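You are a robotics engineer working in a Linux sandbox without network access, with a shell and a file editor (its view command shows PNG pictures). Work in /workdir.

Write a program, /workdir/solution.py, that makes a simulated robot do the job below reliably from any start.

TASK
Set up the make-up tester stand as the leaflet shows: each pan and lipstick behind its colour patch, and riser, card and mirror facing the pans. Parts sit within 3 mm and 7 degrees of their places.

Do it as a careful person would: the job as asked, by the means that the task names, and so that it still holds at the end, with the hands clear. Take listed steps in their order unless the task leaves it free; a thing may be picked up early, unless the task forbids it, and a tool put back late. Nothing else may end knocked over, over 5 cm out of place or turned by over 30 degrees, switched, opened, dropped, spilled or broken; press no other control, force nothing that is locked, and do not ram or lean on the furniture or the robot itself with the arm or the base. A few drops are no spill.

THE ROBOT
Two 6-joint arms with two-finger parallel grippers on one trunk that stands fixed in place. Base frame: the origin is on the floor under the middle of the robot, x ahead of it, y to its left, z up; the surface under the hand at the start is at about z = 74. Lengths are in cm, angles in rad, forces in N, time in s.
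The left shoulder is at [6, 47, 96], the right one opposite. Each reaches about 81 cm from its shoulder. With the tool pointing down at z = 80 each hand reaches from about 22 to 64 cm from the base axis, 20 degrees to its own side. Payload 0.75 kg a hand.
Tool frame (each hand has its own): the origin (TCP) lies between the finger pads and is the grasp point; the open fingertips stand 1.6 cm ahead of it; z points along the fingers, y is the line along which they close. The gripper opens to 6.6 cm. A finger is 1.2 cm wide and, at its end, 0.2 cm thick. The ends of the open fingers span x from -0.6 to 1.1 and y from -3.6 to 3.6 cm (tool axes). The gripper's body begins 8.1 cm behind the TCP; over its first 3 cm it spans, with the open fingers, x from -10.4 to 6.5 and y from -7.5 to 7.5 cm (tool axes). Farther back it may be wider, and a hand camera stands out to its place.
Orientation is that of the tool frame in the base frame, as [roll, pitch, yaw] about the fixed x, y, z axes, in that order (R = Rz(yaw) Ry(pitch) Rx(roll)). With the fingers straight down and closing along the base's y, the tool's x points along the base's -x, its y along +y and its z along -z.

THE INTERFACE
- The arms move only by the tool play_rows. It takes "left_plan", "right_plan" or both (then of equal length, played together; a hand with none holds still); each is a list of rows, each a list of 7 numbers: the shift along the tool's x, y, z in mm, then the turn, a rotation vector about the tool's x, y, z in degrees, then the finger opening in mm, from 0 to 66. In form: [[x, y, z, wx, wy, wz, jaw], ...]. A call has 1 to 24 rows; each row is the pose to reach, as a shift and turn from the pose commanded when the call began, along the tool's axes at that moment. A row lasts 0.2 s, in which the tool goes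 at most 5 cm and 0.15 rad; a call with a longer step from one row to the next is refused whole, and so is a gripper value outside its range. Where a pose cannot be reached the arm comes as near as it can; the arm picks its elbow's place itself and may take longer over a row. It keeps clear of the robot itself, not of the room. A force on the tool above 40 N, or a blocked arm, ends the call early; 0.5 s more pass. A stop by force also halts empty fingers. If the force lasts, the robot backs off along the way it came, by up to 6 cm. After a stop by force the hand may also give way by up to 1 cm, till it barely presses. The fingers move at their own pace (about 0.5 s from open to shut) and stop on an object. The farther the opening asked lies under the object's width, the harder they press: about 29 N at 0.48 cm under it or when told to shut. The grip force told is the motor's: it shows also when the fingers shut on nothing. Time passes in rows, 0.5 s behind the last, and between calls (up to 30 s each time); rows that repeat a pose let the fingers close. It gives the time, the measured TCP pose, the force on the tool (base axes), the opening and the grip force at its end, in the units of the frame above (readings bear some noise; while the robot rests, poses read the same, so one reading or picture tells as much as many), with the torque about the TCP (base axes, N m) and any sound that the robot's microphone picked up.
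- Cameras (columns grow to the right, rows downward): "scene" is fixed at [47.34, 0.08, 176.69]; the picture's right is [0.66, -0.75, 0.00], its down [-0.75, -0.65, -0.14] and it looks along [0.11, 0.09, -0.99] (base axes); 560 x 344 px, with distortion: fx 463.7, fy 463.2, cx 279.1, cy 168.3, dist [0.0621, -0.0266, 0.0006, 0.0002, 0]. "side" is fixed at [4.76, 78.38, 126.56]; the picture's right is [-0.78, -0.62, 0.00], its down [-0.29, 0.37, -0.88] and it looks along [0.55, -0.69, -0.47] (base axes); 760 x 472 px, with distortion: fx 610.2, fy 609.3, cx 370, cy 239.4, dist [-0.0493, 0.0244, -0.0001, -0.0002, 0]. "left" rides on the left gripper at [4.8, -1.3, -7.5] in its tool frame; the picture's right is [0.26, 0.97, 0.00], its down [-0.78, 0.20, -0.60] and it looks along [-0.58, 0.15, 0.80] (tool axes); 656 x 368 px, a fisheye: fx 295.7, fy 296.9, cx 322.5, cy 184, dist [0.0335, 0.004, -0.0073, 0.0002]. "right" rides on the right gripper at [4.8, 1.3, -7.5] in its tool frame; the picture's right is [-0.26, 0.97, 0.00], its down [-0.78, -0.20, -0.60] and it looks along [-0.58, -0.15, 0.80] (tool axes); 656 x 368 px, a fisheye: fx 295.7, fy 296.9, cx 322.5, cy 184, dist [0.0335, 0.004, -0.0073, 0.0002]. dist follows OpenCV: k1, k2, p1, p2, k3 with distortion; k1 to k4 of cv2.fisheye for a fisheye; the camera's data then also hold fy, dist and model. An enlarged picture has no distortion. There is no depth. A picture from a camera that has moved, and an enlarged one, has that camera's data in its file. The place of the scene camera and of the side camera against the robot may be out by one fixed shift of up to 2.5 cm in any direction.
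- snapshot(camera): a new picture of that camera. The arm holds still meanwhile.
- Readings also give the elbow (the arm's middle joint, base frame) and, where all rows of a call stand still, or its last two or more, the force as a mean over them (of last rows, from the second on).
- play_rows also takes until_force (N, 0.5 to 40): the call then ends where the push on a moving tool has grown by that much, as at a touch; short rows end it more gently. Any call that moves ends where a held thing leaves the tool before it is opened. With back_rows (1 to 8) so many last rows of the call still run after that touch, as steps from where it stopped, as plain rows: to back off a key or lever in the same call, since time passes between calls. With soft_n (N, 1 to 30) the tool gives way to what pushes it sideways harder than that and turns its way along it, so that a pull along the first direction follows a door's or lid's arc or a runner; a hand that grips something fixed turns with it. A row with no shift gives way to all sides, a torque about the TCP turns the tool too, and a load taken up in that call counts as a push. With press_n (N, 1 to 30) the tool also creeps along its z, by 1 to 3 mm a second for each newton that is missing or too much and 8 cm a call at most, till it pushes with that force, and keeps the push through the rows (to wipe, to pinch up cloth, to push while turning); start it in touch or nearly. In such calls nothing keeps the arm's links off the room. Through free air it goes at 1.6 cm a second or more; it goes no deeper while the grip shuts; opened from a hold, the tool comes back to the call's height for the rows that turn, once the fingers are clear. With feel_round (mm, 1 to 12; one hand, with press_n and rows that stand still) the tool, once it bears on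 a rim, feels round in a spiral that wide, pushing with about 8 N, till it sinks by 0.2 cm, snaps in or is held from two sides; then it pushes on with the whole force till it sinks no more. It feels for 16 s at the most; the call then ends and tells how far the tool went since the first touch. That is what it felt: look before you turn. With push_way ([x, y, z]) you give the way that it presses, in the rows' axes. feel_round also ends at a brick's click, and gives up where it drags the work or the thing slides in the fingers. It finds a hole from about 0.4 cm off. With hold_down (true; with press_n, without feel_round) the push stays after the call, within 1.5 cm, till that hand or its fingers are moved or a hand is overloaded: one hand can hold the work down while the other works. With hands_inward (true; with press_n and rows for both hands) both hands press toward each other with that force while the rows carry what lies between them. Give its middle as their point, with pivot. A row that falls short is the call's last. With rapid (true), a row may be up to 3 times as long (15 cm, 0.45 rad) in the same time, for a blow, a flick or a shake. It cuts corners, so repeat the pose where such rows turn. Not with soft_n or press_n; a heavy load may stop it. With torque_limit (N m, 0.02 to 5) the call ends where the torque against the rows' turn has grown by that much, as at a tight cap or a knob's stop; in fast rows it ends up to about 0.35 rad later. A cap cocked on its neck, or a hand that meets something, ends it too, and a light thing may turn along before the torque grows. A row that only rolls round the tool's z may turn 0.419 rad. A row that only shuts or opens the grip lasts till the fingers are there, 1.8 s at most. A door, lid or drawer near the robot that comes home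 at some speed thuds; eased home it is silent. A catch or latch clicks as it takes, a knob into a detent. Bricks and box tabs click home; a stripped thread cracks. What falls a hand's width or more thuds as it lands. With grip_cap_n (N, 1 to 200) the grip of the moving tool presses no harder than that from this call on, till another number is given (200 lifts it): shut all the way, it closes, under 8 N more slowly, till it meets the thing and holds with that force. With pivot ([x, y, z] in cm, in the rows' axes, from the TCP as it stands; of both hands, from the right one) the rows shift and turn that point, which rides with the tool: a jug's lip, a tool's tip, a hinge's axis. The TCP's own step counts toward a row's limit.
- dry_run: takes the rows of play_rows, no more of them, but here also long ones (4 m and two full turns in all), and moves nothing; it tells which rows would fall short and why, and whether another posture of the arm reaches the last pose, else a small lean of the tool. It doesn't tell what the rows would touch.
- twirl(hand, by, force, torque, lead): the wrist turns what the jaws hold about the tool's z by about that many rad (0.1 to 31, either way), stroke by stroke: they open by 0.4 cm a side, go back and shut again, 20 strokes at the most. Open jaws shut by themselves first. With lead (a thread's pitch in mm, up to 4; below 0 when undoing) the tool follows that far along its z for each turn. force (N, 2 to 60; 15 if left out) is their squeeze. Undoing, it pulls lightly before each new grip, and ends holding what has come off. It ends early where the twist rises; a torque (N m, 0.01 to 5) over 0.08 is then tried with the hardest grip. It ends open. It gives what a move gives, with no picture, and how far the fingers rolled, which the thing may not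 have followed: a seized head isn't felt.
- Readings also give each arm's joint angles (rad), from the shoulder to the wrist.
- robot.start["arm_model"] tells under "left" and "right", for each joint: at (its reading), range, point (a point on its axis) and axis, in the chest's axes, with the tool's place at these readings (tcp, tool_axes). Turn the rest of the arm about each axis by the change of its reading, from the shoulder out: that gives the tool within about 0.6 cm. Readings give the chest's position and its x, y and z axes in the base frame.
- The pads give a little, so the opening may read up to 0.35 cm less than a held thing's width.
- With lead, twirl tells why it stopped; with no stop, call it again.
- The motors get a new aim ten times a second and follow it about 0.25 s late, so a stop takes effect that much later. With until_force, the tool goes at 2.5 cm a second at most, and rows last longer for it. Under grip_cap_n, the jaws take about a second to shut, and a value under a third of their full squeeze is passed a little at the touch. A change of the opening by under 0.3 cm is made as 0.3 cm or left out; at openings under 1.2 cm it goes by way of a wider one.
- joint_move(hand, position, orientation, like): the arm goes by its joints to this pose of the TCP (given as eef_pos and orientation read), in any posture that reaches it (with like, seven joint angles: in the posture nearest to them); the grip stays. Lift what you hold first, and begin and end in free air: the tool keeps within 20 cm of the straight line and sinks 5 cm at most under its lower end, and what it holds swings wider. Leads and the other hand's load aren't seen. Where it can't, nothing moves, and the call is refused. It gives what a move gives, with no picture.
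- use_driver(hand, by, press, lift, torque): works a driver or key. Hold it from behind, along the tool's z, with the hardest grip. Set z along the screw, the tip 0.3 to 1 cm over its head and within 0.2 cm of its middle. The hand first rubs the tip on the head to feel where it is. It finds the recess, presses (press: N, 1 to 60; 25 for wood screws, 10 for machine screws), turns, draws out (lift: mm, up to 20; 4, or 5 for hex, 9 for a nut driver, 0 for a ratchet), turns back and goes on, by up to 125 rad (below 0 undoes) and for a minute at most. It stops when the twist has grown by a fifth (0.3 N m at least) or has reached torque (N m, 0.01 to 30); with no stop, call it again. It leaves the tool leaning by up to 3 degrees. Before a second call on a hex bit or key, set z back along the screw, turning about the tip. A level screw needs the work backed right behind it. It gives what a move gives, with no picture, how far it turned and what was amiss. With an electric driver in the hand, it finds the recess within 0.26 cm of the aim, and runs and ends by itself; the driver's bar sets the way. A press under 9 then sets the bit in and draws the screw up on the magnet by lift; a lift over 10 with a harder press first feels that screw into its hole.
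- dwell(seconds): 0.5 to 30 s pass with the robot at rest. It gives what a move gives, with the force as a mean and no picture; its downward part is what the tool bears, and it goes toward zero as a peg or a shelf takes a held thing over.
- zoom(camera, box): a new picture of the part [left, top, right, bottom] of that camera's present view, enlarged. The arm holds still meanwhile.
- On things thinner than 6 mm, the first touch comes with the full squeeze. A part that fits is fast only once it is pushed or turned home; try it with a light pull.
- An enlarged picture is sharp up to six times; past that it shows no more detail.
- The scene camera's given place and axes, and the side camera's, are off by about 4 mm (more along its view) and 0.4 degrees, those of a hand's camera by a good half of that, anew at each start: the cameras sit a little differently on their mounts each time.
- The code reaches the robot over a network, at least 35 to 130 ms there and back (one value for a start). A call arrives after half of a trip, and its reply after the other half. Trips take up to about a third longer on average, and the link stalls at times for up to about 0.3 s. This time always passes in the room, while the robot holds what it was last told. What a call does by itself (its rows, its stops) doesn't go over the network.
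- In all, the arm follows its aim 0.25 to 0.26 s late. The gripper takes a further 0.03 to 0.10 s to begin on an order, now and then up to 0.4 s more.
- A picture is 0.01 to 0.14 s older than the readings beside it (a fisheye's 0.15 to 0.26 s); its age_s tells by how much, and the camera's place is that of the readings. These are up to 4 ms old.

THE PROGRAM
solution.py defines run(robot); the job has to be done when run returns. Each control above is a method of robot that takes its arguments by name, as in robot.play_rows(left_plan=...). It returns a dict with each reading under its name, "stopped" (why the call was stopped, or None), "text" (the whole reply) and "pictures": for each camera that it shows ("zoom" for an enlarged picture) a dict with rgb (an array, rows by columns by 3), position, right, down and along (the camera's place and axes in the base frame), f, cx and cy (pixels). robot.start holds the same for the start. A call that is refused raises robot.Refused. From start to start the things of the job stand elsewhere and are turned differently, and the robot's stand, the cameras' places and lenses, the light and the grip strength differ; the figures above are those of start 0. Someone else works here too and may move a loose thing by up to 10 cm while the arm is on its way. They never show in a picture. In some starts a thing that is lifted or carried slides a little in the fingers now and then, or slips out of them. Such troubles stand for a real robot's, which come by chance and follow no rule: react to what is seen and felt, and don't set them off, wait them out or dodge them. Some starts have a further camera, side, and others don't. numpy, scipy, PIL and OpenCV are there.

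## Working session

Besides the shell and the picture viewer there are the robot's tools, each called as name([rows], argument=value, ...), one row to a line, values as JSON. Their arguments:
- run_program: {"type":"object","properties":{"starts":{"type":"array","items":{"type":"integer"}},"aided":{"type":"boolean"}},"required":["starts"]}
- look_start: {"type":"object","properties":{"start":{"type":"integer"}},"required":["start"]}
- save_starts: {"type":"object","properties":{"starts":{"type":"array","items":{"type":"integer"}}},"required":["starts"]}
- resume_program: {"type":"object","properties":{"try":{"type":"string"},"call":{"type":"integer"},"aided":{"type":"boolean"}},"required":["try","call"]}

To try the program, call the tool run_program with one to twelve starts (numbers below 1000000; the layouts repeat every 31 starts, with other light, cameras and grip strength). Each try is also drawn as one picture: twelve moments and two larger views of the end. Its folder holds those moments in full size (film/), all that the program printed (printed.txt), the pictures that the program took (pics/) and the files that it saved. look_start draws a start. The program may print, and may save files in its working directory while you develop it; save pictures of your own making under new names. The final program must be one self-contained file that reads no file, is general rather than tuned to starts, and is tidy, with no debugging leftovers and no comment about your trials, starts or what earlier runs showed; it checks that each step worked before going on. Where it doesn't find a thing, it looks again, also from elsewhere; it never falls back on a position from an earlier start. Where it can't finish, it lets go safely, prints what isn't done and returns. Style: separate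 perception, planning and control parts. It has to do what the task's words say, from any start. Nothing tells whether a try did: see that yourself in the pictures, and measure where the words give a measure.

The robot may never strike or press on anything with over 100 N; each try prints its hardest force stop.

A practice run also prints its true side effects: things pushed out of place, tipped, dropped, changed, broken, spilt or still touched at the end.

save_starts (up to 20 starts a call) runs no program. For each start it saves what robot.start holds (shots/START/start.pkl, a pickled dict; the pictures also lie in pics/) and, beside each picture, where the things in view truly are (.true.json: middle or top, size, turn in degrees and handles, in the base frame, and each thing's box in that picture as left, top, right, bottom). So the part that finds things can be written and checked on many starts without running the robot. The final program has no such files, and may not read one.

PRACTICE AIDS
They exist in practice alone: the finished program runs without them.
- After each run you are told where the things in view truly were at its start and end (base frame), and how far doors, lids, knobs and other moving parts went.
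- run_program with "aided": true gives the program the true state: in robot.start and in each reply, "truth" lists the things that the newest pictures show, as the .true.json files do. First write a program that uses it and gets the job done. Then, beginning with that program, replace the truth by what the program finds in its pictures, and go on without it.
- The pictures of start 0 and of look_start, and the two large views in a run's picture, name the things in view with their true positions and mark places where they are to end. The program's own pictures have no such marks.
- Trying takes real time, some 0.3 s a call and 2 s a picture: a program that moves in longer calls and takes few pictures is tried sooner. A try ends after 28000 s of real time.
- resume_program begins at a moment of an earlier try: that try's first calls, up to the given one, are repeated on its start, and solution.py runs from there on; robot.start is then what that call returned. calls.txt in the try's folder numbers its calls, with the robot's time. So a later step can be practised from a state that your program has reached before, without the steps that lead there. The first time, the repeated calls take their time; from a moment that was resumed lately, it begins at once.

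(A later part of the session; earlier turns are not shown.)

```bash
cd /workdir && cat src/p00_head.py src/p10_geometry.py src/p20_parts.py src/p25_things.py
```

```text
"""Sets up the make-up tester stand in the order of its leaflet."""
import contextlib
import copy
import functools
import itertools
import math
from dataclasses import dataclass, field, replace

import cv2
import numpy as np
from scipy.spatial import ConvexHull
from scipy.spatial.transform import Rotation

TABLE_Z = 74.0

# Colour of a top face under white balance, then the range of shading that it shows.
COLOURS = {
    'table': ((0.38, 0.57, 0.58), 0.25, 1.3),
    'glass': ((0.38, 0.57, 0.58), 0.2, 1.3),
    'white': ((1.00, 1.00, 1.00), 0.5, 1.7),
    'shade': ((0.55, 0.58, 0.58), 0.4, 1.35),
    'black': ((0.20, 0.21, 0.21), 0.1, 1.4),
    'brass': ((0.90, 0.77, 0.34), 0.2, 1.5),
    'wood': ((0.85, 0.65, 0.42), 0.25, 1.2),
    'blue': ((0.26, 0.43, 0.77), 0.14, 1.3),
    'brown': ((0.50, 0.34, 0.24), 0.14, 1.3),
    'gold': ((0.92, 0.75, 0.29), 0.14, 1.3),
    'green': ((0.30, 0.63, 0.36), 0.14, 1.3),
    'grey': ((0.49, 0.51, 0.53), 0.14, 1.3),
    'orange': ((0.96, 0.50, 0.21), 0.14, 1.3),
    'pink': ((0.96, 0.62, 0.73), 0.14, 1.3),
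    'purple': ((0.52, 0.33, 0.70), 0.14, 1.3),
    'red': ((0.80, 0.19, 0.21), 0.14, 1.3),
    'rose': ((0.92, 0.46, 0.63), 0.14, 1.3),
    'card': ((0.95, 0.72, 0.81), 0.35, 1.2),
    'blush': ((0.88, 0.54, 0.67), 0.35, 1.2),
    'cream': ((0.92, 0.83, 0.80), 0.35, 1.2),
    'petrol': ((0.20, 0.50, 0.52), 0.25, 1.2),
    'hair': ((0.42, 0.32, 0.25), 0.14, 1.3),
}
COLOUR_INDEX = {name: index for index, name in enumerate(COLOURS)}


# ---------------------------------------------------------------------------
# Geometry: poses are 4 x 4 matrices, lengths are in cm
# ---------------------------------------------------------------------------

def rigid(rotation=None, shift=(0, 0, 0)):
    pose = np.eye(4)
    if rotation is not None:
        pose[:3, :3] = rotation
    pose[:3, 3] = shift
    return pose


def rotation_of(vector):
    return cv2.Rodrigues(np.asarray(vector, float))[0]


def vector_of(rotation):
    return Rotation.from_matrix(rotation[:3, :3]).as_rotvec()


def shifted(x=0.0, y=0.0, z=0.0):
    return rigid(None, (x, y, z))


def turned(axis, degrees):
    return rigid(rotation_of(np.eye(3)['xyz'.index(axis)] * np.radians(degrees)))


def turned_about(point, axis, degrees):
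    return shifted(*point) @ turned(axis, degrees) @ shifted(*np.negative(point))


def standing(x, y, yaw, z=TABLE_Z):
    return shifted(x, y, z) @ turned('z', yaw)


def inverse(pose):
    return rigid(pose[:3, :3].T, -pose[:3, :3].T @ pose[:3, 3])


def carry(pose, points):
    return np.asarray(points, float) @ pose[:3, :3].T + pose[:3, 3]


def twist(six):
    """The pose with the shift six[:3] and the rotation vector six[3:]."""
    return rigid(rotation_of(six[3:]), six[:3])


def six_of(pose):
    return np.r_[pose[:3, 3], vector_of(pose)]


def between(start, end, share):
    turn = rotation_of(share * vector_of(start[:3, :3].T @ end[:3, :3]))
    return rigid(start[:3, :3] @ turn, start[:3, 3] + share * (end[:3, 3] - start[:3, 3]))


def yaw_of(pose):
    return np.degrees(np.arctan2(pose[1, 0] - pose[0, 1], pose[0, 0] + pose[1, 1]))


def levelled(pose, like):
    """The pose like, shifted and turned on the level to where pose is."""
    return shifted(*pose[:2, 3], like[2, 3]) @ turned('z', yaw_of(pose @ inverse(like))) @ rigid(like[:3, :3])


def lean_of(pose):
    return np.degrees(np.arccos(np.clip(pose[2, 2], -1, 1)))


def wrapped(degrees, period=360):
    return (degrees + period / 2) % period - period / 2


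def length(vectors):
    return np.linalg.norm(vectors, axis=-1)


def unit(vectors):
    return vectors / np.maximum(length(vectors), 1e-9)[..., None]


class Solid:
    """A convex body of one colour."""

    def __init__(self, colour, points, outlined=True):
        self.colour, self.outlined = colour, outlined
        self.points = np.asarray(points, float)
        self.hull = ConvexHull(self.points)
        self.planes = np.unique(self.hull.equations.round(6) + 0.0, axis=0)

    def moved(self, pose):
        return Solid(self.colour, carry(pose, self.points), self.outlined)

    def edges(self):
        """Each edge as its two ends and the normals of its two faces."""
        normals = self.hull.equations[:, :3]
        for face, neighbours in enumerate(self.hull.neighbors):
            for corner, other in enumerate(neighbours):
                if other > face and normals[face] @ normals[other] < 0.9999:
                    ends = self.points[np.delete(self.hull.simplices[face], corner)]
                    yield ends[0], ends[1], normals[face], normals[other]


def block(colour, width, depth, low, high, at=(0, 0), outlined=True):
    corners = [(at[0] + a * width / 2, at[1] + b * depth / 2, z)
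               for a in (-1, 1) for b in (-1, 1) for z in (low, high)]
    return Solid(colour, corners, outlined)


def circle(radius, sides=20):
    angles = np.arange(sides) * 2 * np.pi / sides
    return radius * np.column_stack([np.cos(angles), np.sin(angles)])


def lathed(colour, profile, at=(0, 0), outlined=True):
    """A round body about an upright axis; profile lists (radius, height)."""
    return Solid(colour, [(*(point + at), z) for radius, z in profile for point in circle(radius)], outlined)


def rectangle(width, depth):
    return np.array([(-1, -1), (1, -1), (1, 1), (-1, 1)]) * (width / 2, depth / 2)


class Mark:
    """A flat convex outline on a face: a print or a hole. It lies in the x-y plane of its pose."""

    def __init__(self, colour, ground, outline, pose):
        self.colour, self.ground = colour, ground
        self.points = carry(pose, np.column_stack([outline, np.zeros(len(outline))]))
        self.outline, self.pose, self.normal = outline, pose, pose[:3, 2]

    def moved(self, pose):
        return Mark(self.colour, self.ground, self.outline, pose @ self.pose)


class Shape:
    """Solids and marks, with points sampled along all their edges."""

    def __init__(self, solids, marks=(), step=0.25):
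        self.solids, self.marks = list(solids), list(marks)
        rows = []
        for solid in self.solids:
            if solid.outlined:
                rows += [(*edge, solid.colour, None) for edge in solid.edges()]
        for mark in self.marks:
            for start, end in zip(mark.points, np.roll(mark.points, -1, axis=0)):
                outward = unit(np.cross(end - start, mark.normal))
                rows.append((start, end, mark.normal, outward, mark.colour, mark.ground))
        samples = []
        for start, end, first, second, colour, ground in rows:
            count = max(1, round(length(end - start) / step))
            for share in (np.arange(count) + 0.5) / count:
                samples.append([*(start + share * (end - start)), *unit(end - start), *first, *second,
                                COLOUR_INDEX[colour], COLOUR_INDEX.get(ground, -1)])
        samples = np.array(samples).reshape(-1, 14)
        self.edge_points, self.edge_ways, self.first, self.second = np.split(samples[:, :12], 4, axis=1)
        self.inner, self.outer = samples[:, 12:].T.astype(int)
        self.points = np.vstack([solid.points for solid in self.solids])
        low, high = self.points.min(0), self.points.max(0)
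        self.middle, self.radius = (low + high) / 2, length(high - low) / 2
        self.planes = np.vstack([solid.planes for solid in self.solids])
        self.first_planes = np.cumsum([0, *(len(solid.planes) for solid in self.solids[:-1])])
        self.areas = np.array([solid.hull.area * (solid.outlined + 1e-6) for solid in self.solids])
        self.fillers = self.scattered(120)

    def scattered(self, count):
        """Points strewn through the solids."""
        random = np.random.default_rng(0)
        solids = [self.solids[index] for index in random.choice(len(self.solids), count, p=self.areas / self.areas.sum())]
        weights = [random.dirichlet(np.full(len(solid.points), 2 / len(solid.points))) for solid in solids]
        return np.array([(0.85 * weight + 0.15 / len(weight)) @ solid.points for weight, solid in zip(weights, solids)])

    def probes(self):
        """The corners, and points about half a centimetre apart along all edges."""
        points = np.vstack([self.points, *(np.linspace(start, end, int(length(end - start) / 0.5) + 2)
                                           for solid in self.solids for start, end, _, _ in solid.edges())])
        return points[np.unique(np.round(points / 0.3), axis=0, return_index=True)[1]]

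    def first_hit(self, origin, rays):
        """How far along each ray (of unit length) the shape is met, and the colour there."""
        depth, colour = np.full(len(rays), np.inf), np.full(len(rays), -1)
        along = rays @ (self.middle - origin)
        near = np.flatnonzero(length(self.middle - origin) ** 2 - along ** 2 < self.radius ** 2)
        for solid in self.solids if len(near) else ():
            slope = rays[near] @ solid.planes[:, :3].T
            slope[np.abs(slope) < 1e-12] = 1e-12
            reach = -(solid.planes[:, :3] @ origin + solid.planes[:, 3]) / slope
            entry = np.where(slope < 0, reach, 0).max(1)
            hit = (entry > 0) & (entry < np.where(slope > 0, reach, np.inf).min(1)) & (entry < depth[near])
            depth[near[hit]], colour[near[hit]] = entry[hit], COLOUR_INDEX[solid.colour]
        for mark in self.marks if len(near) else ():
            height = (origin - mark.points[0]) @ mark.normal
            if height > 0:
                reach = height / np.maximum(-rays[near] @ mark.normal, 1e-9)
                inward = np.cross(mark.normal, np.roll(mark.points, -1, axis=0) - mark.points)
                inside = (origin + reach[:, None] * rays[near]) @ inward.T > (mark.points * inward).sum(1)
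                colour[near[inside.all(1) & (np.abs(reach - depth[near]) < 0.05)]] = COLOUR_INDEX[mark.colour]
        return depth, colour

    def distance(self, points):
        """A lower bound of the least distance of the points from the shape; below 0 if one is inside."""
        heights = self.planes[:, :3] @ points.T + self.planes[:, 3:]
        return np.maximum.reduceat(heights, self.first_planes).min()


def gap_between(shape, pose, other, other_pose, within=3.0):
    """About the gap between two bodies, as far as it is less than within."""
    relative = inverse(other_pose) @ pose
    middle = carry(relative, shape.middle[None])
    if length(middle[0] - other.middle) > shape.radius + other.radius + within \
            or other.distance(middle) > shape.radius + within:
        return within
    gap = min(within, other.distance(carry(relative, shape.probes)))
    if gap < other.radius:
        gap = min(gap, shape.distance(carry(inverse(relative), other.probes)))
    return gap


# ---------------------------------------------------------------------------
# The kit. A part's x runs to the right and its y to the back, as seen from its front.
# ---------------------------------------------------------------------------

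PLATE_TOP = 1.6
COLUMNS = (-9.5, -5.5, -1.5, 2.5)
PAN_ROWS = ((-1.1, ('pink', 'purple', 'blue', 'green')), (-5.6, ('grey', 'gold', 'orange', 'brown')))
LIPSTICK_ROW = ('red', 'rose', 'orange', 'purple')
RISER_AT, SLOT_AT, SOCKET_AT = (-3.5, 3.5), (-3.5, 7.0), (8.6, 3.6)
BIG_TUBE_AT, SMALL_TUBE_AT = (6.8, -4.8), (10.3, -2.2)


def white_block(width, depth, low, high, at=(0, 0)):
    """Only the top of a white block stands out; its sides fade into their shadow."""
    return block('white', width, depth, high - 0.02, high, at), block('shade', width, depth, low, high - 0.02, at, False)


def base_shape():
    solids = [*white_block(24, 16.4, 0, PLATE_TOP), *white_block(13, 1.5, PLATE_TOP, 3.0, SLOT_AT),
              block('brass', 2.35, 2.35, PLATE_TOP, 3.57, SOCKET_AT),
              lathed('brass', [(0.94, PLATE_TOP), (0.94, 4.2)], BIG_TUBE_AT),
              lathed('brass', [(0.74, PLATE_TOP), (0.74, 4.2)], SMALL_TUBE_AT)]
    solids += [lathed('brass', [(0.35, PLATE_TOP), (0.35, 2.2), (0.2, 2.4)], (RISER_AT[0] + side, RISER_AT[1]))
               for side in (-6, 6)]
    marks = [Mark(colour, 'white', rectangle(2.4, 0.55), shifted(x, y - 1.9, PLATE_TOP + 0.005))
             for y, colours in PAN_ROWS for x, colour in zip(COLUMNS, colours)]
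    return Shape(solids, marks)


def pan_shape(colour):
    return Shape([block(colour, 2.67, 2.67, 0, 1.45)], step=0.12)


def lipstick_shape(colour):
    return Shape([block(colour, 1.86, 1.86, 0, 4.14), lathed('brass', [(0.735, 4.14), (0.735, 5.55)]),
                  lathed(colour, [(0.61, 5.55), (0.61, 6.3), (0.43, 7.0), (0.15, 7.3)])], step=0.15)


def riser_shape():
    marks = [Mark(colour, 'black', rectangle(2.03, 1.15), shifted(x - RISER_AT[0], -1.705, 1.75) @ turned('x', 90))
             for x, colour in zip(COLUMNS, LIPSTICK_ROW)]
    return Shape([block('black', 16, 3.4, 0, 2.78)], marks)


def card_shape():
    corners = rectangle(12, 13) + (0, 6.5)
    prints = [('card', corners)]
    for colour, radius, middle in (('blush', 4.85, (-3.65, 1.65)), ('cream', 4.05, (4.05, 1.35))):
        blob = np.clip(circle(radius, 40) + middle, corners[0], corners[2])
        prints.append((colour, blob[ConvexHull(blob).vertices]))
    return Shape([block('white', 12, 0.3, 0, 13.4)],
                 [Mark(colour, 'white', outline, shifted(0, -0.155, 0.4) @ turned('x', 90)) for colour, outline in prints])


def mirror_shape():
    disc = [(x, side * 0.325, 9.9 + z) for side in (-1, 1) for x, z in circle(2.88, 32)]
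    glass = Mark('glass', 'brass', circle(2.6, 32), shifted(0, -0.33, 9.9) @ turned('x', 90))
    return Shape([block('brass', 0.8, 0.8, 0, 7.05), Solid('brass', disc)], [glass], step=0.15)


def big_brush_shape():
    return Shape([lathed('pink', [(0.6, 0), (0.6, 7.8)]), lathed('brass', [(0.64, 7.8), (0.64, 9.8)]),
                  lathed('hair', [(0.64, 9.8), (1.14, 10.6), (1.27, 11.5), (1.0, 12.4), (0.3, 12.9)])], step=0.15)


def slim_brush_shape():
    return Shape([lathed('petrol', [(0.38, 0), (0.38, 8.8)]), lathed('brass', [(0.43, 8.8), (0.43, 10.8)]),
                  lathed('hair', [(0.43, 10.8), (0.47, 11.6), (0.15, 12.5)])], step=0.15)


def holder_shape():
    return Shape([block('wood', 15.6, 3.96, 0, 3.0)])


def foot_shape():
    return Shape([block('wood', 10, 4, 0, 0.6), block('wood', 10, 1.6, 0.6, 2.4)])


def leaflet_shape():
    return Shape([block('white', 42, 0.3, low, high, (0, 0.15), high < 20).moved(turned('x', -15))
                  for low, high in ((0.1, 3), (3, 12), (12, 31.2))], step=0.5)


TABLE = (Shape([block('table', 200, 200, -3, 0, outlined=False)]), shifted(50, 0, TABLE_Z))
WALL = Shape([block('white', 120, 2, 0, 60, (0, 14.5), False)])
TRUNK = (Shape([block('black', 34, 130, 0, 11, outlined=False)]), shifted(2, 0, TABLE_Z))
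FOREARM = Shape([block('black', 5.5, 5.5, -26, 2.5, outlined=False)])
SPOT = Shape([lathed('table', [(3.2, 0.5), (3.2, 4)], outlined=False)])
FINGERTIP, WIDEST = np.array([0.38, 0.0, 1.7]), 6.6


@functools.lru_cache(maxsize=2)
def palm_shape(side):
    """The gripper without its fingers, in the tool's axes; side is the sign of the camera's y."""
    return Shape([block('black', 5.4, 15, -11, -8.1, (0.15, 0), False),
                  block('black', 2.8, 2.8, -9.7, -6.9, (5.3, 1.4 * side), False),
                  block('black', 5.6, 6, -14, -8.1, (-7.8, 0), False),
                  block('black', 10, 6, -14, -10, (-2, 0), False), block('black', 6, 6, -22, -11, outlined=False)])


@functools.lru_cache(maxsize=64)
def finger_shape(opening):
    """Both fingers in the tool's axes; only their wedges are outlined."""
    solids = []
    for side in (-1, 1):
        wedge = [(x, y, 1.7) for x in (-0.12, 0.88) for y in (0.027, 0.196)]
        wedge += [(x, y, -3.5) for x in (-1.22, 1.98) for y in (0.497, 2.27)]
        root = [(x, y, z) for x, z in ((-1.3, -3.4), (2.1, -3.4), (-2.2, -4.2), (2.95, -4.2), (-2.2, -8.1), (2.4, -8.1),
                                       (2.95, -5.4)) for y in (0.49, 2.55)]
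        solids += [Solid('black', [(x, side * (opening / 2 + y), z) for x, y, z in corners], corners is wedge)
                   for corners in (wedge, root)]
    return Shape(solids, step=0.15)


SMALL = 5.0  # the radius of the largest thing that may be mistaken for a piece of another
UPRIGHT = np.eye(4)


def clash(*bodies):
    return gap_between(*bodies) < -0.4


class Thing:
    """Something in the room. It lies at offset from its parent: another thing, an arm, or None for the world.

    credit counts the views that bore it out there since it was found, less those that did not.
    One that is perched has dropped onto other things, and may lie askew.
    """
    done, strayed, dropped, perched, seats, stand, fallen = False, False, False, False, (), None, ()

    def __init__(self, name, shape, period=360, parent=None, offset=None):
        self.name, self.shape, self.period = name, shape, period
        self.parent, self.offset = parent, offset
        self.doubt, self.play, self.yaws = 0.1, 2, np.arange(0, period, 15 if shape.radius < SMALL else 7.5)
        self.credit, self.sought, self.front_evidence, self.lost_at = 0, False, 0.0, None

    @property
    def pose(self):
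        if self.parent is None:
            return self.offset
        return None if self.parent.pose is None else self.parent.pose @ self.offset

    def put(self, pose, parent=None):
        self.parent, self.offset = parent, pose if parent is None else inverse(parent.pose) @ pose
        self.perched &= parent is None

    def lose(self):
        self.dropped |= self.parent is not None
        self.strayed |= self.credit > 0 or self.dropped
        self.lost_at, self.parent, self.offset, self.sought = self.place, None, None, False

    @property
    def place(self):
        """Where it is, or was last known to be."""
        return self.root.lost_at if self.pose is None else self.pose[:3, 3]

    @property
    def expected(self):
        """The pose from which a fit starts."""
        return self.pose

    @property
    def root(self):
        """The thing that stands on the table and bears this one."""
        return self.parent.root if isinstance(self.parent, Thing) else self

    @property
    def spread(self):
        """How far it may lie on its parent from where it is known, in its own axes. In a hole it may lean by play."""
        turn = math.degrees(self.doubt / max(self.shape.radius, 3))
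        if self.perched:
            return askew_spread(self.shape, self.doubt, turn + 1)
        if self.parent is None:
            return level_spread(self.pose, self.doubt, turn)
        return spread(self.doubt, self.doubt, 0.07, self.play, 1.5, max(turn, 1.5) * (self.period > 45))

    @property
    def rests(self):
        """Each attitude in which it may be on the table, with the yaws to try; one that was lost may have fallen."""
        attitudes = self.fallen if self.stand else [UPRIGHT, *self.fallen * self.strayed]
        return [(attitude, self.yaws if attitude is UPRIGHT else np.arange(0, 360, 8)) for attitude in attitudes]

    @property
    def turns(self):
        """The turns after which it looks the same."""
        return [turned('z', yaw) for yaw in range(0, 360, self.period)]


@dataclass(eq=False)
class Seat:
    """A place for a part: a pose in the axes of host, or of the world if that is None, sunk in by depth.

    slant tells by how many degrees the part is meant to lean there, within the play of its hole.
    """
    host: Thing
    offset: np.ndarray
    depth: float = 0.0
    slant: float = 0.0

    @property
    def pose(self):
        return self.offset if self.host is None else self.host.pose @ self.offset

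    def turned(self, turn):
        return Seat(self.host, self.offset @ turn, self.depth)

    def slanted(self, degrees):
        return Seat(self.host, self.offset @ turned('x', degrees), self.depth, abs(degrees))

    def raised(self, height):
        """The part's pose when drawn up by height: along its own axis out of a hole, straight up off a top."""
        return self.pose @ shifted(z=height) if self.depth else shifted(z=height) @ self.pose


@dataclass(eq=False)
class Grasp:
    """A pose of the tool in a part's axes, and the part's width there.

    A part beyond an upright grasp is approached with a lean (degrees about its x) and tipped toward the robot.
    With a grasp that has a righting, the part cannot be stood up: it is let go in that attitude and tips onto its foot.
    """
    pose: np.ndarray
    width: float
    cost: float
    lean: float = 0.0
    righting: np.ndarray = None

    @property
    def opening(self):
        """How wide the fingers are on their way in."""
        return min(self.width + 2 + 4.4 * abs(math.sin(math.radians(self.lean))), WIDEST)

    def entry(self):
        """The tool's pose in the axes of the part before that is tipped."""
        return turned_about(carry(self.pose, FINGERTIP), 'x', self.lean) @ self.pose

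    def tipping(self):
        return turned_about((0, -2 * np.sign(self.lean), -0.6), 'x', 0.62 * self.lean)


def grasp_at(tip, heading, tilt, width, cost):
    """The fingertips at tip, closing across heading and pointing along it by tilt from straight down."""
    pose = shifted(*tip) @ turned('z', heading) @ turned('y', 180 - tilt) @ shifted(*-FINGERTIP)
    return Grasp(pose, width, cost)


def low_grasps(height, width, tilts, best_tilt, headings=(0,), cost=0.0):
    """Grasps on a part's upright axis with the fingers' lowest corner at height."""
    return [grasp_at((0, 0, height + 0.5 * abs(math.sin(math.radians(tilt)))), heading, tilt, width,
                     cost + abs(tilt - best_tilt) / 40 + 0.5 * (tilt < 0)) for heading in headings for tilt in tilts]


def riser_grasps():
    """By its front and back or, if it lies on one of these, by its top and bottom."""
    return low_grasps(1.0, 3.4, range(-45, 46, 5), 10, (0, 180)) + [
        Grasp(inverse(shifted(y=-1.39 * side) @ lying(1.7, 90 * side)) @ grasp.pose, grasp.width, grasp.cost,
              righting=turned_about((0, 1.7 * side, 0), 'x', -36 * side))
        for side in (-1, 1) for grasp in low_grasps(1.8, 2.78, range(-30, 31, 10), 0, (0, 180))]


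def lipstick_grasps():
    """By the flats of its case or, where there is no room for that, from any side by its round collar."""
    return low_grasps(2.3, 1.86, (*range(-40, 61, 5), 70, 80, 90), 25) + low_grasps(4.7, 1.47, range(0, 71, 10), 25, range(0, 90, 15), 4)


def card_grasps():
    upright = [grasp_at((x, 0, z), heading, tilt, 0.3, abs(x) / 12 + (11.5 - z) / 10 + abs(tilt) / 120)
               for x in (-4.5, -2.5, 0, 2.5, 4.5) for z in (11.5, 9.0) for heading in (0, 180) for tilt in range(-90, 91, 15)]
    return upright + [Grasp(grasp.pose, grasp.width, grasp.cost + 0.5 + abs(lean) / 15, lean)
                      for grasp in upright if carry(grasp.pose, FINGERTIP)[2] > 11 and grasp.pose[2, 2] < -0.6
                      for lean in range(-42, 43, 7) if lean]


def mirror_grasps():
    on_stem = [grasp_at((0, 0, z), heading, tilt, 0.8, abs(tilt - 45) / 60 + abs(z - 5) / 5)
               for z in (4, 5, 6) for heading in (0, 90, 180, 270) for tilt in (-75, -60, -45, *range(35, 90, 7))]
    on_disc = [grasp_at(carry(turned('z', heading) @ turned('y', -tilt), (0, 0, 0.8)) + (0, 0, 9.9), heading, tilt,
                        0.65, 0.5 + abs(tilt) / 120) for heading in (0, 180) for tilt in range(-90, 91, 15)]
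    return on_stem + on_disc


def brush_grasps(width):
    return [grasp_at((0, 0, z), 0, tilt, width, abs(tilt - 40) / 60 + abs(z - 5) / 6 + 0.5 * (tilt < 0))
            for z in (4, 5, 6, 7.3) for tilt in (-60, -45, *range(30, 80, 6))]


def lying(height, lean=90):
    """The attitude of a part that has fallen on its back."""
    return shifted(z=height) @ turned('x', -lean)


class Part(Thing):
    """A thing that belongs at the seat home. One that cannot stand alone waits at the seat stand.

    fallen lists the attitudes in which it may end up on the table when it is dropped.
    """

    def __init__(self, name, shape, period, grasps, home, stand=None, fallen=()):
        super().__init__(name, shape, period, *((stand.host, stand.offset) if stand else ()))
        self.grasps, self.home, self.stand, self.fallen = grasps, home, stand, fallen
        self.seats = [seat for seat in (home, stand) if seat]
        self.slants, self.failed, self.seated = (0,), set(), None

    def lose(self):
        super().lose()
        self.seated = None

    @property
    def done(self):
        return self.seated is not None and self.parent is self.home.host

    @property
    def expected(self):
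        return rigid(self.pose[:3, :3], self.seated.pose[:3, 3]) if self.done else self.pose

    @property
    def seat(self):
        """Where it rests now."""
        depth = max([seat.depth for seat in self.seats if seat.host is self.parent], default=0)
        return Seat(self.parent, self.offset, depth)


class Scene:
    """All things of the job, with the parts in the leaflet's order."""

    def __init__(self):
        base, leaflet = Thing('base', base_shape()), Thing('leaflet', leaflet_shape())
        holder, foot = Thing('holder', holder_shape()), Thing('foot', foot_shape())
        pans = [Part(f'{colour} pan', pan_shape(colour), 90, low_grasps(0.62, 2.67, range(-25, 41, 5), 15),
                     Seat(base, shifted(x, y, PLATE_TOP - 0.5), 0.5))
                for y, colours in PAN_ROWS for x, colour in reversed(list(zip(COLUMNS, colours)))]
        riser = Part('riser', riser_shape(), 360, riser_grasps(), Seat(base, shifted(*RISER_AT, PLATE_TOP), 0.8),
                     fallen=[lying(1.7), lying(1.7, -90)])
        card = Part('card', card_shape(), 360, card_grasps(), Seat(base, shifted(*SLOT_AT, 1.75), 1.25),
                    Seat(foot, shifted(0, 0, 0.6), 1.8))
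        lipsticks = [Part(f'{colour} lipstick', lipstick_shape(colour), 90, lipstick_grasps(),
                          Seat(riser, shifted(x - RISER_AT[0], 0, 1.38), 1.4), fallen=[lying(0.93)])
                     for x, colour in reversed(list(zip(COLUMNS, LIPSTICK_ROW)))]
        mirror = Part('mirror', mirror_shape(), 360, mirror_grasps(), Seat(base, shifted(*SOCKET_AT, 1.8), 1.77),
                      Seat(holder, shifted(4.7, 0, 0.4), 2.6), [lying(0.4), UPRIGHT])
        brushes = [Part('big brush', big_brush_shape(), 18, brush_grasps(1.2), Seat(base, shifted(*BIG_TUBE_AT, PLATE_TOP), 2.6),
                        Seat(holder, shifted(-5.5, 0, 0.4), 2.6), [lying(0.6, 86.7), UPRIGHT]),
                   Part('slim brush', slim_brush_shape(), 18, brush_grasps(0.76), Seat(base, shifted(*SMALL_TUBE_AT, PLATE_TOP), 2.6),
                        Seat(holder, shifted(-1.0, 0, 0.4), 2.6), [lying(0.38), UPRIGHT])]
        base.doubt, leaflet.yaws, card.play, card.slants = 0, np.arange(-105, -74, 5), 4, range(-9, 10, 3)
        self.base, self.leaflet, self.riser, self.card, self.trodden = base, leaflet, riser, card, {}
        self.parts = [*pans, riser, card, *lipsticks, mirror, *brushes]
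        self.things = [base, leaflet, holder, foot, *self.parts]

    @property
    def missing(self):
        return [thing for thing in self.things if thing.parent is None and thing.pose is None]

    def settle(self, thing, pose, perched=False):
        """Notes that a thing stands on the table at pose: there is table under it, and no small thing in its way."""
        for other in self.standing([thing]):
            if other.parent is None and other.shape.radius < SMALL and clash(thing.shape, pose, other.shape, other.pose):
                other.lose()
        thing.put(pose)
        thing.perched = perched
        thing.doubt, thing.credit = 0.6 * (thing is not self.base), math.inf if thing in (self.base, self.leaflet) else 0
        for one in (thing, *self.load(thing)):
            one.front_evidence = 0.0
        self.trodden[thing] = carry(pose, thing.shape.solids[0].points)[:, :2]

    def load(self, thing):
        """All things that sit in this one."""
        return [one for child in self.things if child.parent is thing for one in (child, *self.load(child))]

    def assembly(self, thing):
        """The shape of a thing together with all that sits in it."""
        solids, marks = list(thing.shape.solids), list(thing.shape.marks)
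        for child in self.things:
            if child.parent is thing:
                inner = self.assembly(child)
                solids += [solid.moved(child.offset) for solid in inner.solids]
                marks += [mark.moved(child.offset) for mark in inner.marks]
        return thing.shape if len(solids) == len(thing.shape.solids) else Shape(solids, marks)

    def standing(self, without=()):
        """The things whose place is known and that no hand holds."""
        return [thing for thing in self.things if thing not in without and thing.pose is not None and thing.root.parent is None]

    def bodies(self, without=()):
        return [(thing.shape, thing.pose) for thing in self.standing(without)]
```

```bash
cd /workdir && cat src/p30_vision.py
```

```text
# ---------------------------------------------------------------------------
# Perception: pictures, and fitting known shapes to their edges
# ---------------------------------------------------------------------------

NEAR, FAR, FARTHEST = (14, 8, 4, 3), (24, 14, 8, 4, 3), (40, 24, 14, 8, 4, 3)  # how many pixels off an edge is sought, round by round
PALETTE = np.array([rgb for rgb, _, _ in COLOURS.values()], np.float32)
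SHADES = np.array([shades for _, *shades in COLOURS.values()], np.float32)
GLOSSY = np.isin(list(COLOURS), [colour for _, row in PAN_ROWS for colour in row] + list(LIPSTICK_ROW))
CREASELESS = np.isin(list(COLOURS), ['black', 'brass'])
PALE = np.isin(list(COLOURS), ['white', 'shade'])
FAINT = np.isin(list(COLOURS), ['card', 'blush', 'cream'])  # told from their neighbours by little but a tint
BRASS, TARNISH = COLOUR_INDEX['brass'], 0.68  # brass loses red where it mirrors the table
PALE_WORTH = 0.3  # the edges of pale things are faint and easily taken for one another


def colour_misfit(pixels, colour, glint=0.0):
    """How unlike each pixel is to any shade of the colour with this index, whitened by glint; about 1 at the limit."""
    rgb, shades = (1 - glint) * PALETTE[colour] + glint, np.maximum(SHADES[colour], 0.5 * bool(glint))
    if np.any(colour == BRASS):
        red = np.clip(pixels[..., 0] / (pixels[..., 1] + 1e-3) * rgb[..., 1], TARNISH * rgb[..., 0], rgb[..., 0])
        rgb = np.where((np.asarray(colour)[..., None] == BRASS) & (True, False, False), red[..., None], rgb)
    shade = np.clip((pixels * rgb).sum(-1) / (rgb * rgb).sum(-1), shades[..., 0], shades[..., 1])
    return length(pixels - shade[..., None] * rgb) / (0.025 + 0.07 * length(pixels))


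def hue_step(first, second):
    return second / (second.sum(-1, keepdims=True) + 1e-6) - first / (first.sum(-1, keepdims=True) + 1e-6)


def likeness(pixels, colour):
    return 1 / (1 + (colour_misfit(pixels, colour) / 1.3) ** 4)


def balance(rgb):
    """The gains that give the table its known colour or, if too little of it shows, make white things white."""
    pixels = cv2.blur(rgb.astype(np.float32), (5, 5))[::3, ::3].reshape(-1, 3)
    red, green, blue = pixels.T
    table = (green > 1.22 * red) & (blue > 1.17 * red) & (green > 35) & (np.abs(green - blue) < 0.16 * green)
    if table.mean() < 0.04:
        return 1 / np.maximum(np.median(pixels[pixels.min(1) >= np.percentile(pixels.min(1), 70)], axis=0), 1)
    lit = pixels[table & (green >= np.percentile(green[table], 30))]
    return PALETTE[COLOUR_INDEX['table']] / np.median(lit, axis=0)


def camera_pose(picture):
    axes = np.column_stack([picture['right'], picture['down'], picture['along']])
    return rigid(Rotation.from_matrix(axes).as_matrix(), picture['position'])


def box_around(picture, points):
    """The part of a camera's plain picture that holds the points, which are given in the camera's axes."""
    slant = np.arctan2(length(points[:, :2]), points[:, 2])
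    radius = slant if picture.get('model') == 'fisheye' else np.tan(slant)
    pixels = unit(points[:, :2]) * radius[:, None] * picture['f'] + (picture['cx'], picture['cy'])
    size = np.array(picture['rgb'].shape[1::-1])
    return [*np.clip(pixels.min(0), 0, size - 40).astype(int).tolist(), *np.clip(pixels.max(0), 40, size).astype(int).tolist()]


class View:
    """An enlarged picture, free of distortion; pose leads from the camera's axes to the world's."""

    def __init__(self, picture):
        self.pose = camera_pose(picture)
        self.focal, self.centre = picture['f'], np.array([picture['cx'], picture['cy']])
        self.size = np.array(picture['rgb'].shape[1::-1])
        self.image = cv2.GaussianBlur((picture['rgb'] * balance(picture['rgb'])).astype(np.float32), (0, 0), 1.0)
        self.maps, self.mapped = np.zeros((len(COLOURS), *(self.size[::-1] + 1) // 2 + 2), np.float32), set()

    def lens(self, points):
        """Pixels of points given in the camera's axes."""
        return points[..., :2] / np.maximum(points[..., 2:], 1e-3) * self.focal + self.centre

    def pixels(self, points):
        return self.lens(carry(inverse(self.pose), points))

    def shows(self, pixels, margin=3):
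        return ((pixels >= margin) & (pixels < self.size - margin)).all(-1)

    def resolves(self, points, size):
        """Whether a thing of this radius at each of the points is near enough to be told from others."""
        return self.focal / length(points - self.pose[:3, 3]) > (5.4 if size < 10 else 2)

    def sample(self, pixels):
        """The colours at an array of pixels."""
        flat = pixels.reshape(-1, 2).astype(np.float32)
        padded = np.resize(flat, (len(flat) // 1024 + 1, 1024, 2)) if len(flat) else np.zeros((1, 1, 2), np.float32)
        values = cv2.remap(self.image, padded, None, cv2.INTER_LINEAR, borderMode=cv2.BORDER_REPLICATE)
        return values.reshape(-1, 3)[:len(flat)].reshape(*pixels.shape[:-1], 3)

    def has(self, points, colour):
        """How well the picture has the colour with this index at each of the points, from 0 to 1."""
        for one in set(np.flatnonzero(np.bincount(np.ravel(colour) % len(COLOURS)))) - self.mapped:
            self.maps[one, 1:-1, 1:-1] = likeness(self.image[::2, ::2], one)
            self.mapped.add(one)
        cells = np.clip(self.pixels(points) / 2 + 1.5, 0, np.array(self.maps.shape[:0:-1]) - 1).astype(int)
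        return self.maps[colour, cells[..., 1], cells[..., 0]]


def cast(origin, rays, bodies):
    """Depth and colour of what each ray meets among bodies, which lists (shape, pose)."""
    depth, colour = np.full(len(rays), np.inf), np.full(len(rays), -1)
    for shape, pose in bodies:
        hit, its_colour = shape.first_hit(carry(inverse(pose), origin), rays @ pose[:3, :3])
        nearer = hit < depth
        depth[nearer], colour[nearer] = hit[nearer], its_colour[nearer]
    return depth, colour


@dataclass
class Outline:
    """The points of a shape's edges that a view should show, in the shape's own axes."""
    points: np.ndarray
    outward: np.ndarray
    ways: np.ndarray
    inner: np.ndarray
    outer: np.ndarray


def visible_outline(view, shape, pose, others):
    """The shape's silhouette, the borders of its marks, and the creases between its lit tops and its darker sides."""
    eye = carry(inverse(pose), view.pose[:3, 3])
    sight = unit(shape.edge_points - eye)
    first, second = (sight * shape.first).sum(1), (sight * shape.second).sum(1)
    printed, rise = shape.outer >= 0, (shape.first - shape.second) @ pose[2, :3]
    crease = ~printed & (np.maximum(first, second) < -0.2) & (np.abs(rise) > 0.8) & ~CREASELESS[shape.inner]
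    away = np.where(crease[:, None], np.sign(rise)[:, None] * (shape.second - shape.first),
                    shape.second + ~printed[:, None] * shape.first)
    chosen = np.where(printed, first < -0.15, crease | (first * second < 0))
    chosen &= view.shows(view.pixels(carry(pose, shape.edge_points)))
    chosen &= np.abs((sight * shape.edge_ways).sum(1)) < 0.95
    points, ways, sight = shape.edge_points[chosen], shape.edge_ways[chosen], sight[chosen]
    outward = unit(np.cross(ways, sight))
    outward *= np.sign((outward * away[chosen]).sum(1))[:, None]
    reach = length(points - eye)
    rays = [unit(sight + side * outward * 1.5 / view.focal) @ pose[:3, :3].T for side in (0, 1, -1)]
    depth, colour = cast(view.pose[:3, 3], np.vstack(rays), [(shape, pose), *others])
    depth, colour = depth.reshape(3, -1), colour.reshape(3, -1)
    inner, outer = np.where(colour[2] < 0, shape.inner[chosen], colour[2]), colour[1]
    keep = (depth[0] > reach - 0.06) & (depth[1:] > reach * (1 - 10 / view.focal) - 0.3).all(0)
    keep &= crease[chosen] | (inner != outer)
    return Outline(points[keep], outward[keep], ways[keep], inner[keep], outer[keep])


def find_edges(view, outline, pose, search):
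    """Looks across the outline for the step from its inner to its outer colour.

    Gives the pixels found, the normals there and a weight from 0 to 1 for each.
    """
    start, ahead, beside = (view.pixels(carry(pose, outline.points + 0.01 * step))
                            for step in (0, outline.ways, outline.outward))
    way = unit(ahead - start)
    normal = way[:, ::-1] * (1, -1)
    normal *= np.sign((normal * (beside - start)).sum(1))[:, None]
    steps = np.arange(-search - 4, search + 5)
    line = start[:, None] + steps[:, None] * normal[:, None]
    profile = np.mean([view.sample(line + side * way[:, None]) for side in (-1.5, 0, 1.5)], axis=0)
    inside = (profile[:, :-8] + profile[:, 1:-7] + profile[:, 2:-6]) / 3
    outside = (profile[:, 8:] + profile[:, 7:-1] + profile[:, 6:-2]) / 3
    step = outside - inside
    slope = ((profile[:, 5:-3] - profile[:, 3:-5]) * unit(step)).sum(-1)
    inner, outer = outline.inner[:, None], outline.outer[:, None]
    fits_inner, fits_outer = colour_misfit(inside, inner), colour_misfit(outside, outer)
    glinting = 0.6 + np.minimum(colour_misfit(inside, inner, 0.45), colour_misfit(inside, inner, 0.85))
    fits_inner = np.where(GLOSSY[inner] & ~PALE[outer], np.minimum(fits_inner, glinting), fits_inner)
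    contrast = (1 + 2 * FAINT[inner]) * length(step) / (0.1 + 0.1 * length(inside + outside))
    sameness = np.where(inner == outer, 15 * (length(outside) / (length(inside) + 0.01) - 0.82),
                        3 * (fits_inner - colour_misfit(outside, inner)) + 1.5)
    tint = hue_step(PALETTE[inner], PALETTE[outer])
    tinted = (hue_step(inside, outside) * tint).sum(-1) / (length(tint) ** 2 + 1e-6)
    sameness = np.where(FAINT[inner], np.minimum(sameness, 3.2 - 8 * tinted), sameness)
    score = (np.minimum(contrast, 1) / (1 + (fits_inner / 1.6) ** 4) / (1 + np.exp(np.clip(sameness, -30, 30)))
             * np.where(outer >= 0, 0.35 + 0.65 / (1 + (fits_outer / 1.6) ** 4), 0.6))
    peak = np.zeros_like(slope, bool)
    peak[:, 1:-1] = (slope[:, 1:-1] >= slope[:, :-2]) & (slope[:, 1:-1] > slope[:, 2:])
    score *= peak * view.shows(line[:, 4:-4])
    best = np.argmax(score * np.exp(-0.5 * (steps[4:-4] / search) ** 2), axis=1).clip(1, 2 * search - 1)
    rows = np.arange(len(best))
    before, at, after = (slope[rows, best + side] for side in (-1, 0, 1))
    fraction = np.clip(0.5 * (before - after) / np.minimum(before - 2 * at + after, -1e-6), -0.5, 0.5)
    return start + (steps[4:-4][best] + fraction)[:, None] * normal, normal, score[rows, best]


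def filling(view, shape, pose, others):
    """The share of a shape that the view should show, and how well the picture has its colours there."""
    points, eye = carry(pose, shape.fillers), view.pose[:3, 3]
    rays = unit(points - eye)
    depth, colour = cast(eye, rays, [(shape, pose)])
    seen = view.shows(view.pixels(points)) & (cast(eye, rays, others)[0] > depth)
    plain = seen & (colour != COLOUR_INDEX['glass'])
    return seen.mean(), view.has(points[plain], colour[plain]).sum() / max(plain.sum(), 1)


def print_match(view, shape, pose, others):
    """How much more the shape's marks look like print than like their ground, from -1 to 1; 0 if none shows.

    Glass may show any colour, so it is known by not having that of its ground all over.
    """
    eye, votes = view.pose[:3, 3], []
    for mark in shape.marks:
        points = carry(pose, 0.5 * mark.points + 0.5 * mark.points.mean(0))
        rays = unit(points - eye)
        seen = (rays @ pose[:3, :3] @ mark.normal < -0.25) & (cast(eye, rays, others)[0] > length(points - eye))
        printed, ground = (view.has(points, COLOUR_INDEX[colour]) for colour in (mark.colour, mark.ground))
        printed = 1 - np.percentile(ground, 25) if mark.colour == 'glass' else printed
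        votes += list(seen * view.shows(view.pixels(points)) * (printed - ground))
    return np.mean(votes)


def hole_match(view, shape, pose, others):
    """How clearly the top of the riser shows the rims of its holes, from -1 to 1; 0 if it does not show."""
    eye = view.pose[:3, 3]
    rims = carry(pose, [(x - RISER_AT[0] + side, 0, shape.points[:, 2].max()) for x in COLUMNS for side in (-1.1, 1.1)])
    rays, pixels = unit(rims - eye), view.pixels(rims[:, None] + np.linspace(-0.4, 0.4, 5)[:, None] * pose[:3, 0])
    seen = (rays @ pose[:3, 2] < -0.25) & (cast(eye, rays, others)[0] > length(rims - eye)) & view.shows(pixels).all(1)
    contrast = np.ptp(np.log(view.sample(pixels) + 0.03), axis=1).max(1)
    return np.mean(seen * np.clip(contrast / 0.25 - 1, -1, 1))


def unexplained(view, bodies):
    """A copy of the view in which all that looks like one of the bodies is painted over as table."""
    pixels = np.dstack(np.meshgrid(*(np.arange(0, side, 2) for side in view.size)))
    rays = unit(np.dstack([(pixels - view.centre) / view.focal, np.ones(pixels.shape[:2])])) @ view.pose[:3, :3].T
    colour = cast(view.pose[:3, 3], rays.reshape(-1, 3), bodies)[1].reshape(pixels.shape[:2])
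    known = np.uint8((colour >= 0) & (likeness(view.image[::2, ::2], colour) > 0.3))
    known = cv2.resize(cv2.morphologyEx(known, cv2.MORPH_CLOSE, np.ones((3, 3))), tuple(view.size))
    rest = copy.copy(view)
    rest.image = np.where(known[..., None], PALETTE[COLOUR_INDEX['table']], view.image)
    rest.maps, rest.mapped = np.zeros_like(view.maps), set()
    return rest


def spread(x=0.0, y=0.0, z=0.0, rx=0.0, ry=0.0, rz=0.0):
    """How far a pose may be off: columns of shifts (cm) and turns (given in degrees)."""
    sizes = np.r_[x, y, z, np.radians([rx, ry, rz])]
    return np.diag(sizes)[:, sizes > 0]


def moved_spread(columns, frame):
    """A spread given in the axes of frame, in the axes in which frame itself is given."""
    (x, y, z), turn = frame[:3, 3], frame[:3, :3] @ columns[3:]
    return np.vstack([frame[:3, :3] @ columns[:3] + np.array([(0, -z, y), (z, 0, -x), (-y, x, 0)]) @ turn, turn])


def level_spread(pose, shift, turn):
    """The spread, in its own axes, of a thing at pose that may slide and turn on the table."""
    return moved_spread(spread(shift, shift, rz=turn), rigid(pose[:3, :3].T))


def askew_spread(shape, shift, turn):
    """The spread of a shape that may shift and turn about its middle in every way."""
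    return moved_spread(spread(shift, shift, shift, turn, turn, turn), shifted(*shape.middle))


@dataclass(eq=False)
class Fit:
    """A shape's pose, free within spread (its own axes) on the fit that carries it, and how well the pictures bear it out.

    Of the seen points of its outline, share lie on a matching edge. Of its body, shown should be in
    the pictures; fill tells how well the colour matches there.
    """
    shape: Shape
    pose: np.ndarray
    spread: np.ndarray = field(default_factory=spread)
    carrier: 'Fit' = None
    seen: int = 0
    share: float = 0.0
    shown: float = 0.0
    fill: float = 0.0

    @property
    def in_view(self):
        return self.shown > 0.55 or self.shown > 0.3 and self.seen > 250

    @property
    def convincing(self):
        return self.seen >= 40 and self.share > 0.56 and self.fill > 0.55

    @property
    def gone(self):
        return self.seen >= 40 and self.share < 0.3 and self.share + self.fill < 0.5

    @property
    def good(self):
        return self.seen >= 20 and self.share > (min(0.45, 0.68 - 0.45 * self.fill) if self.fill > 0.25 else 0.75)


def pooled(fits):
    """The first of the fits, judged by how well the pictures bear out all of them."""
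    seen, share, shown, fill, area = np.array([(fit.seen, fit.share, fit.shown, fit.fill, fit.shape.areas.sum()) for fit in fits]).T
    return replace(fits[0], seen=seen.sum(), share=np.average(share, weights=seen + 1e-6),
                   shown=np.average(shown, weights=area), fill=np.average(fill, weights=shown * area + 1e-6))


def fit_shapes(views, fits, others=(), riders=(), camera_spread=None, searches=(10, 6, 3, 3), start=0.0):
    """Moves the shapes, and the first view's camera within camera_spread (its own axes), onto the pictures' edges.

    others are bodies that stand in the world, riders are bodies given in that camera's axes.
    start tells how far out along the columns of all the spreads the search begins.
    Gives how far the camera went along the columns of camera_spread, and the covariance of that.
    """
    def around(fit):
        return [*others, *((shape, views[0].pose @ pose) for shape, pose in riders),
                *((other.shape, other.pose) for other in fits if other is not fit)]

    def ground(fit):
        return fit.carrier.pose if fit.carrier else np.eye(4)

    def move():
        views[0].pose = camera @ twist(camera_spread @ state[camera_slot])
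        for fit, origin in zip(fits, origins):
            fit.pose = ground(fit) @ origin @ twist(fit.spread @ state[slots[fit]])

    camera_spread = spread() if camera_spread is None else camera_spread
    bounds = np.cumsum([camera_spread.shape[1], *(fit.spread.shape[1] for fit in fits)])
    camera_slot, slots = slice(bounds[0]), {fit: slice(*pair) for fit, *pair in zip(fits, bounds, bounds[1:])}
    camera, origins, state = views[0].pose, [inverse(ground(fit)) @ fit.pose for fit in fits], np.zeros(bounds[-1]) + start
    move()
    for search in searches:
        found = []
        for view, fit in itertools.product(views, fits):
            outline = visible_outline(view, fit.shape, fit.pose, around(fit))
            found.append((view, fit, outline, *find_edges(view, outline, fit.pose, search)))
        for tolerance in np.geomspace(0.8 * search, max(0.3 * search, 0.8), 4):
            information, pull, matches = np.eye(len(state)), -state, {fit: [] for fit in fits}
            for view, fit, outline, pixels, normal, weight in found:
                seen = carry(inverse(view.pose) @ fit.pose, outline.points)
                miss = ((pixels - view.lens(seen)) * normal).sum(1)
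                slope = np.column_stack([normal, -(normal * seen[:, :2]).sum(1) / seen[:, 2]]) * view.focal / seen[:, 2:]
                slope, jacobian, link = np.hstack([slope, np.cross(seen, slope)]), np.zeros((len(seen), len(state))), fit
                if view is views[0]:
                    jacobian[:, camera_slot] = -slope @ camera_spread
                while link:
                    jacobian[:, slots[link]] = slope @ moved_spread(link.spread, inverse(view.pose) @ link.pose)
                    link = link.carrier
                telling = np.where(PALE[outline.inner], PALE_WORTH, 1)
                trust = weight * telling ** (2 * (search > 6)) / (1 + (miss / tolerance) ** 2) ** 2 / (1.2 * tolerance) ** 2
                information += jacobian.T @ (trust[:, None] * jacobian)
                pull += jacobian.T @ (trust * miss)
                matches[fit].extend(zip(telling * (weight > 0.2) * (np.abs(miss) < 1.6), telling))
            state += np.linalg.solve(information, pull)
            move()
    for fit, matched in matches.items():
        shown, fill = np.transpose([filling(view, fit.shape, fit.pose, around(fit)) for view in views])
        fit.seen, fit.share = len(matched), np.divide(*np.sum([(0, 1e-6), *matched], axis=0))
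        fit.shown, fit.fill = shown.max(), np.average(fill, weights=shown + 1e-6)
    return state[camera_slot], np.linalg.inv(information)[camera_slot, camera_slot]
```

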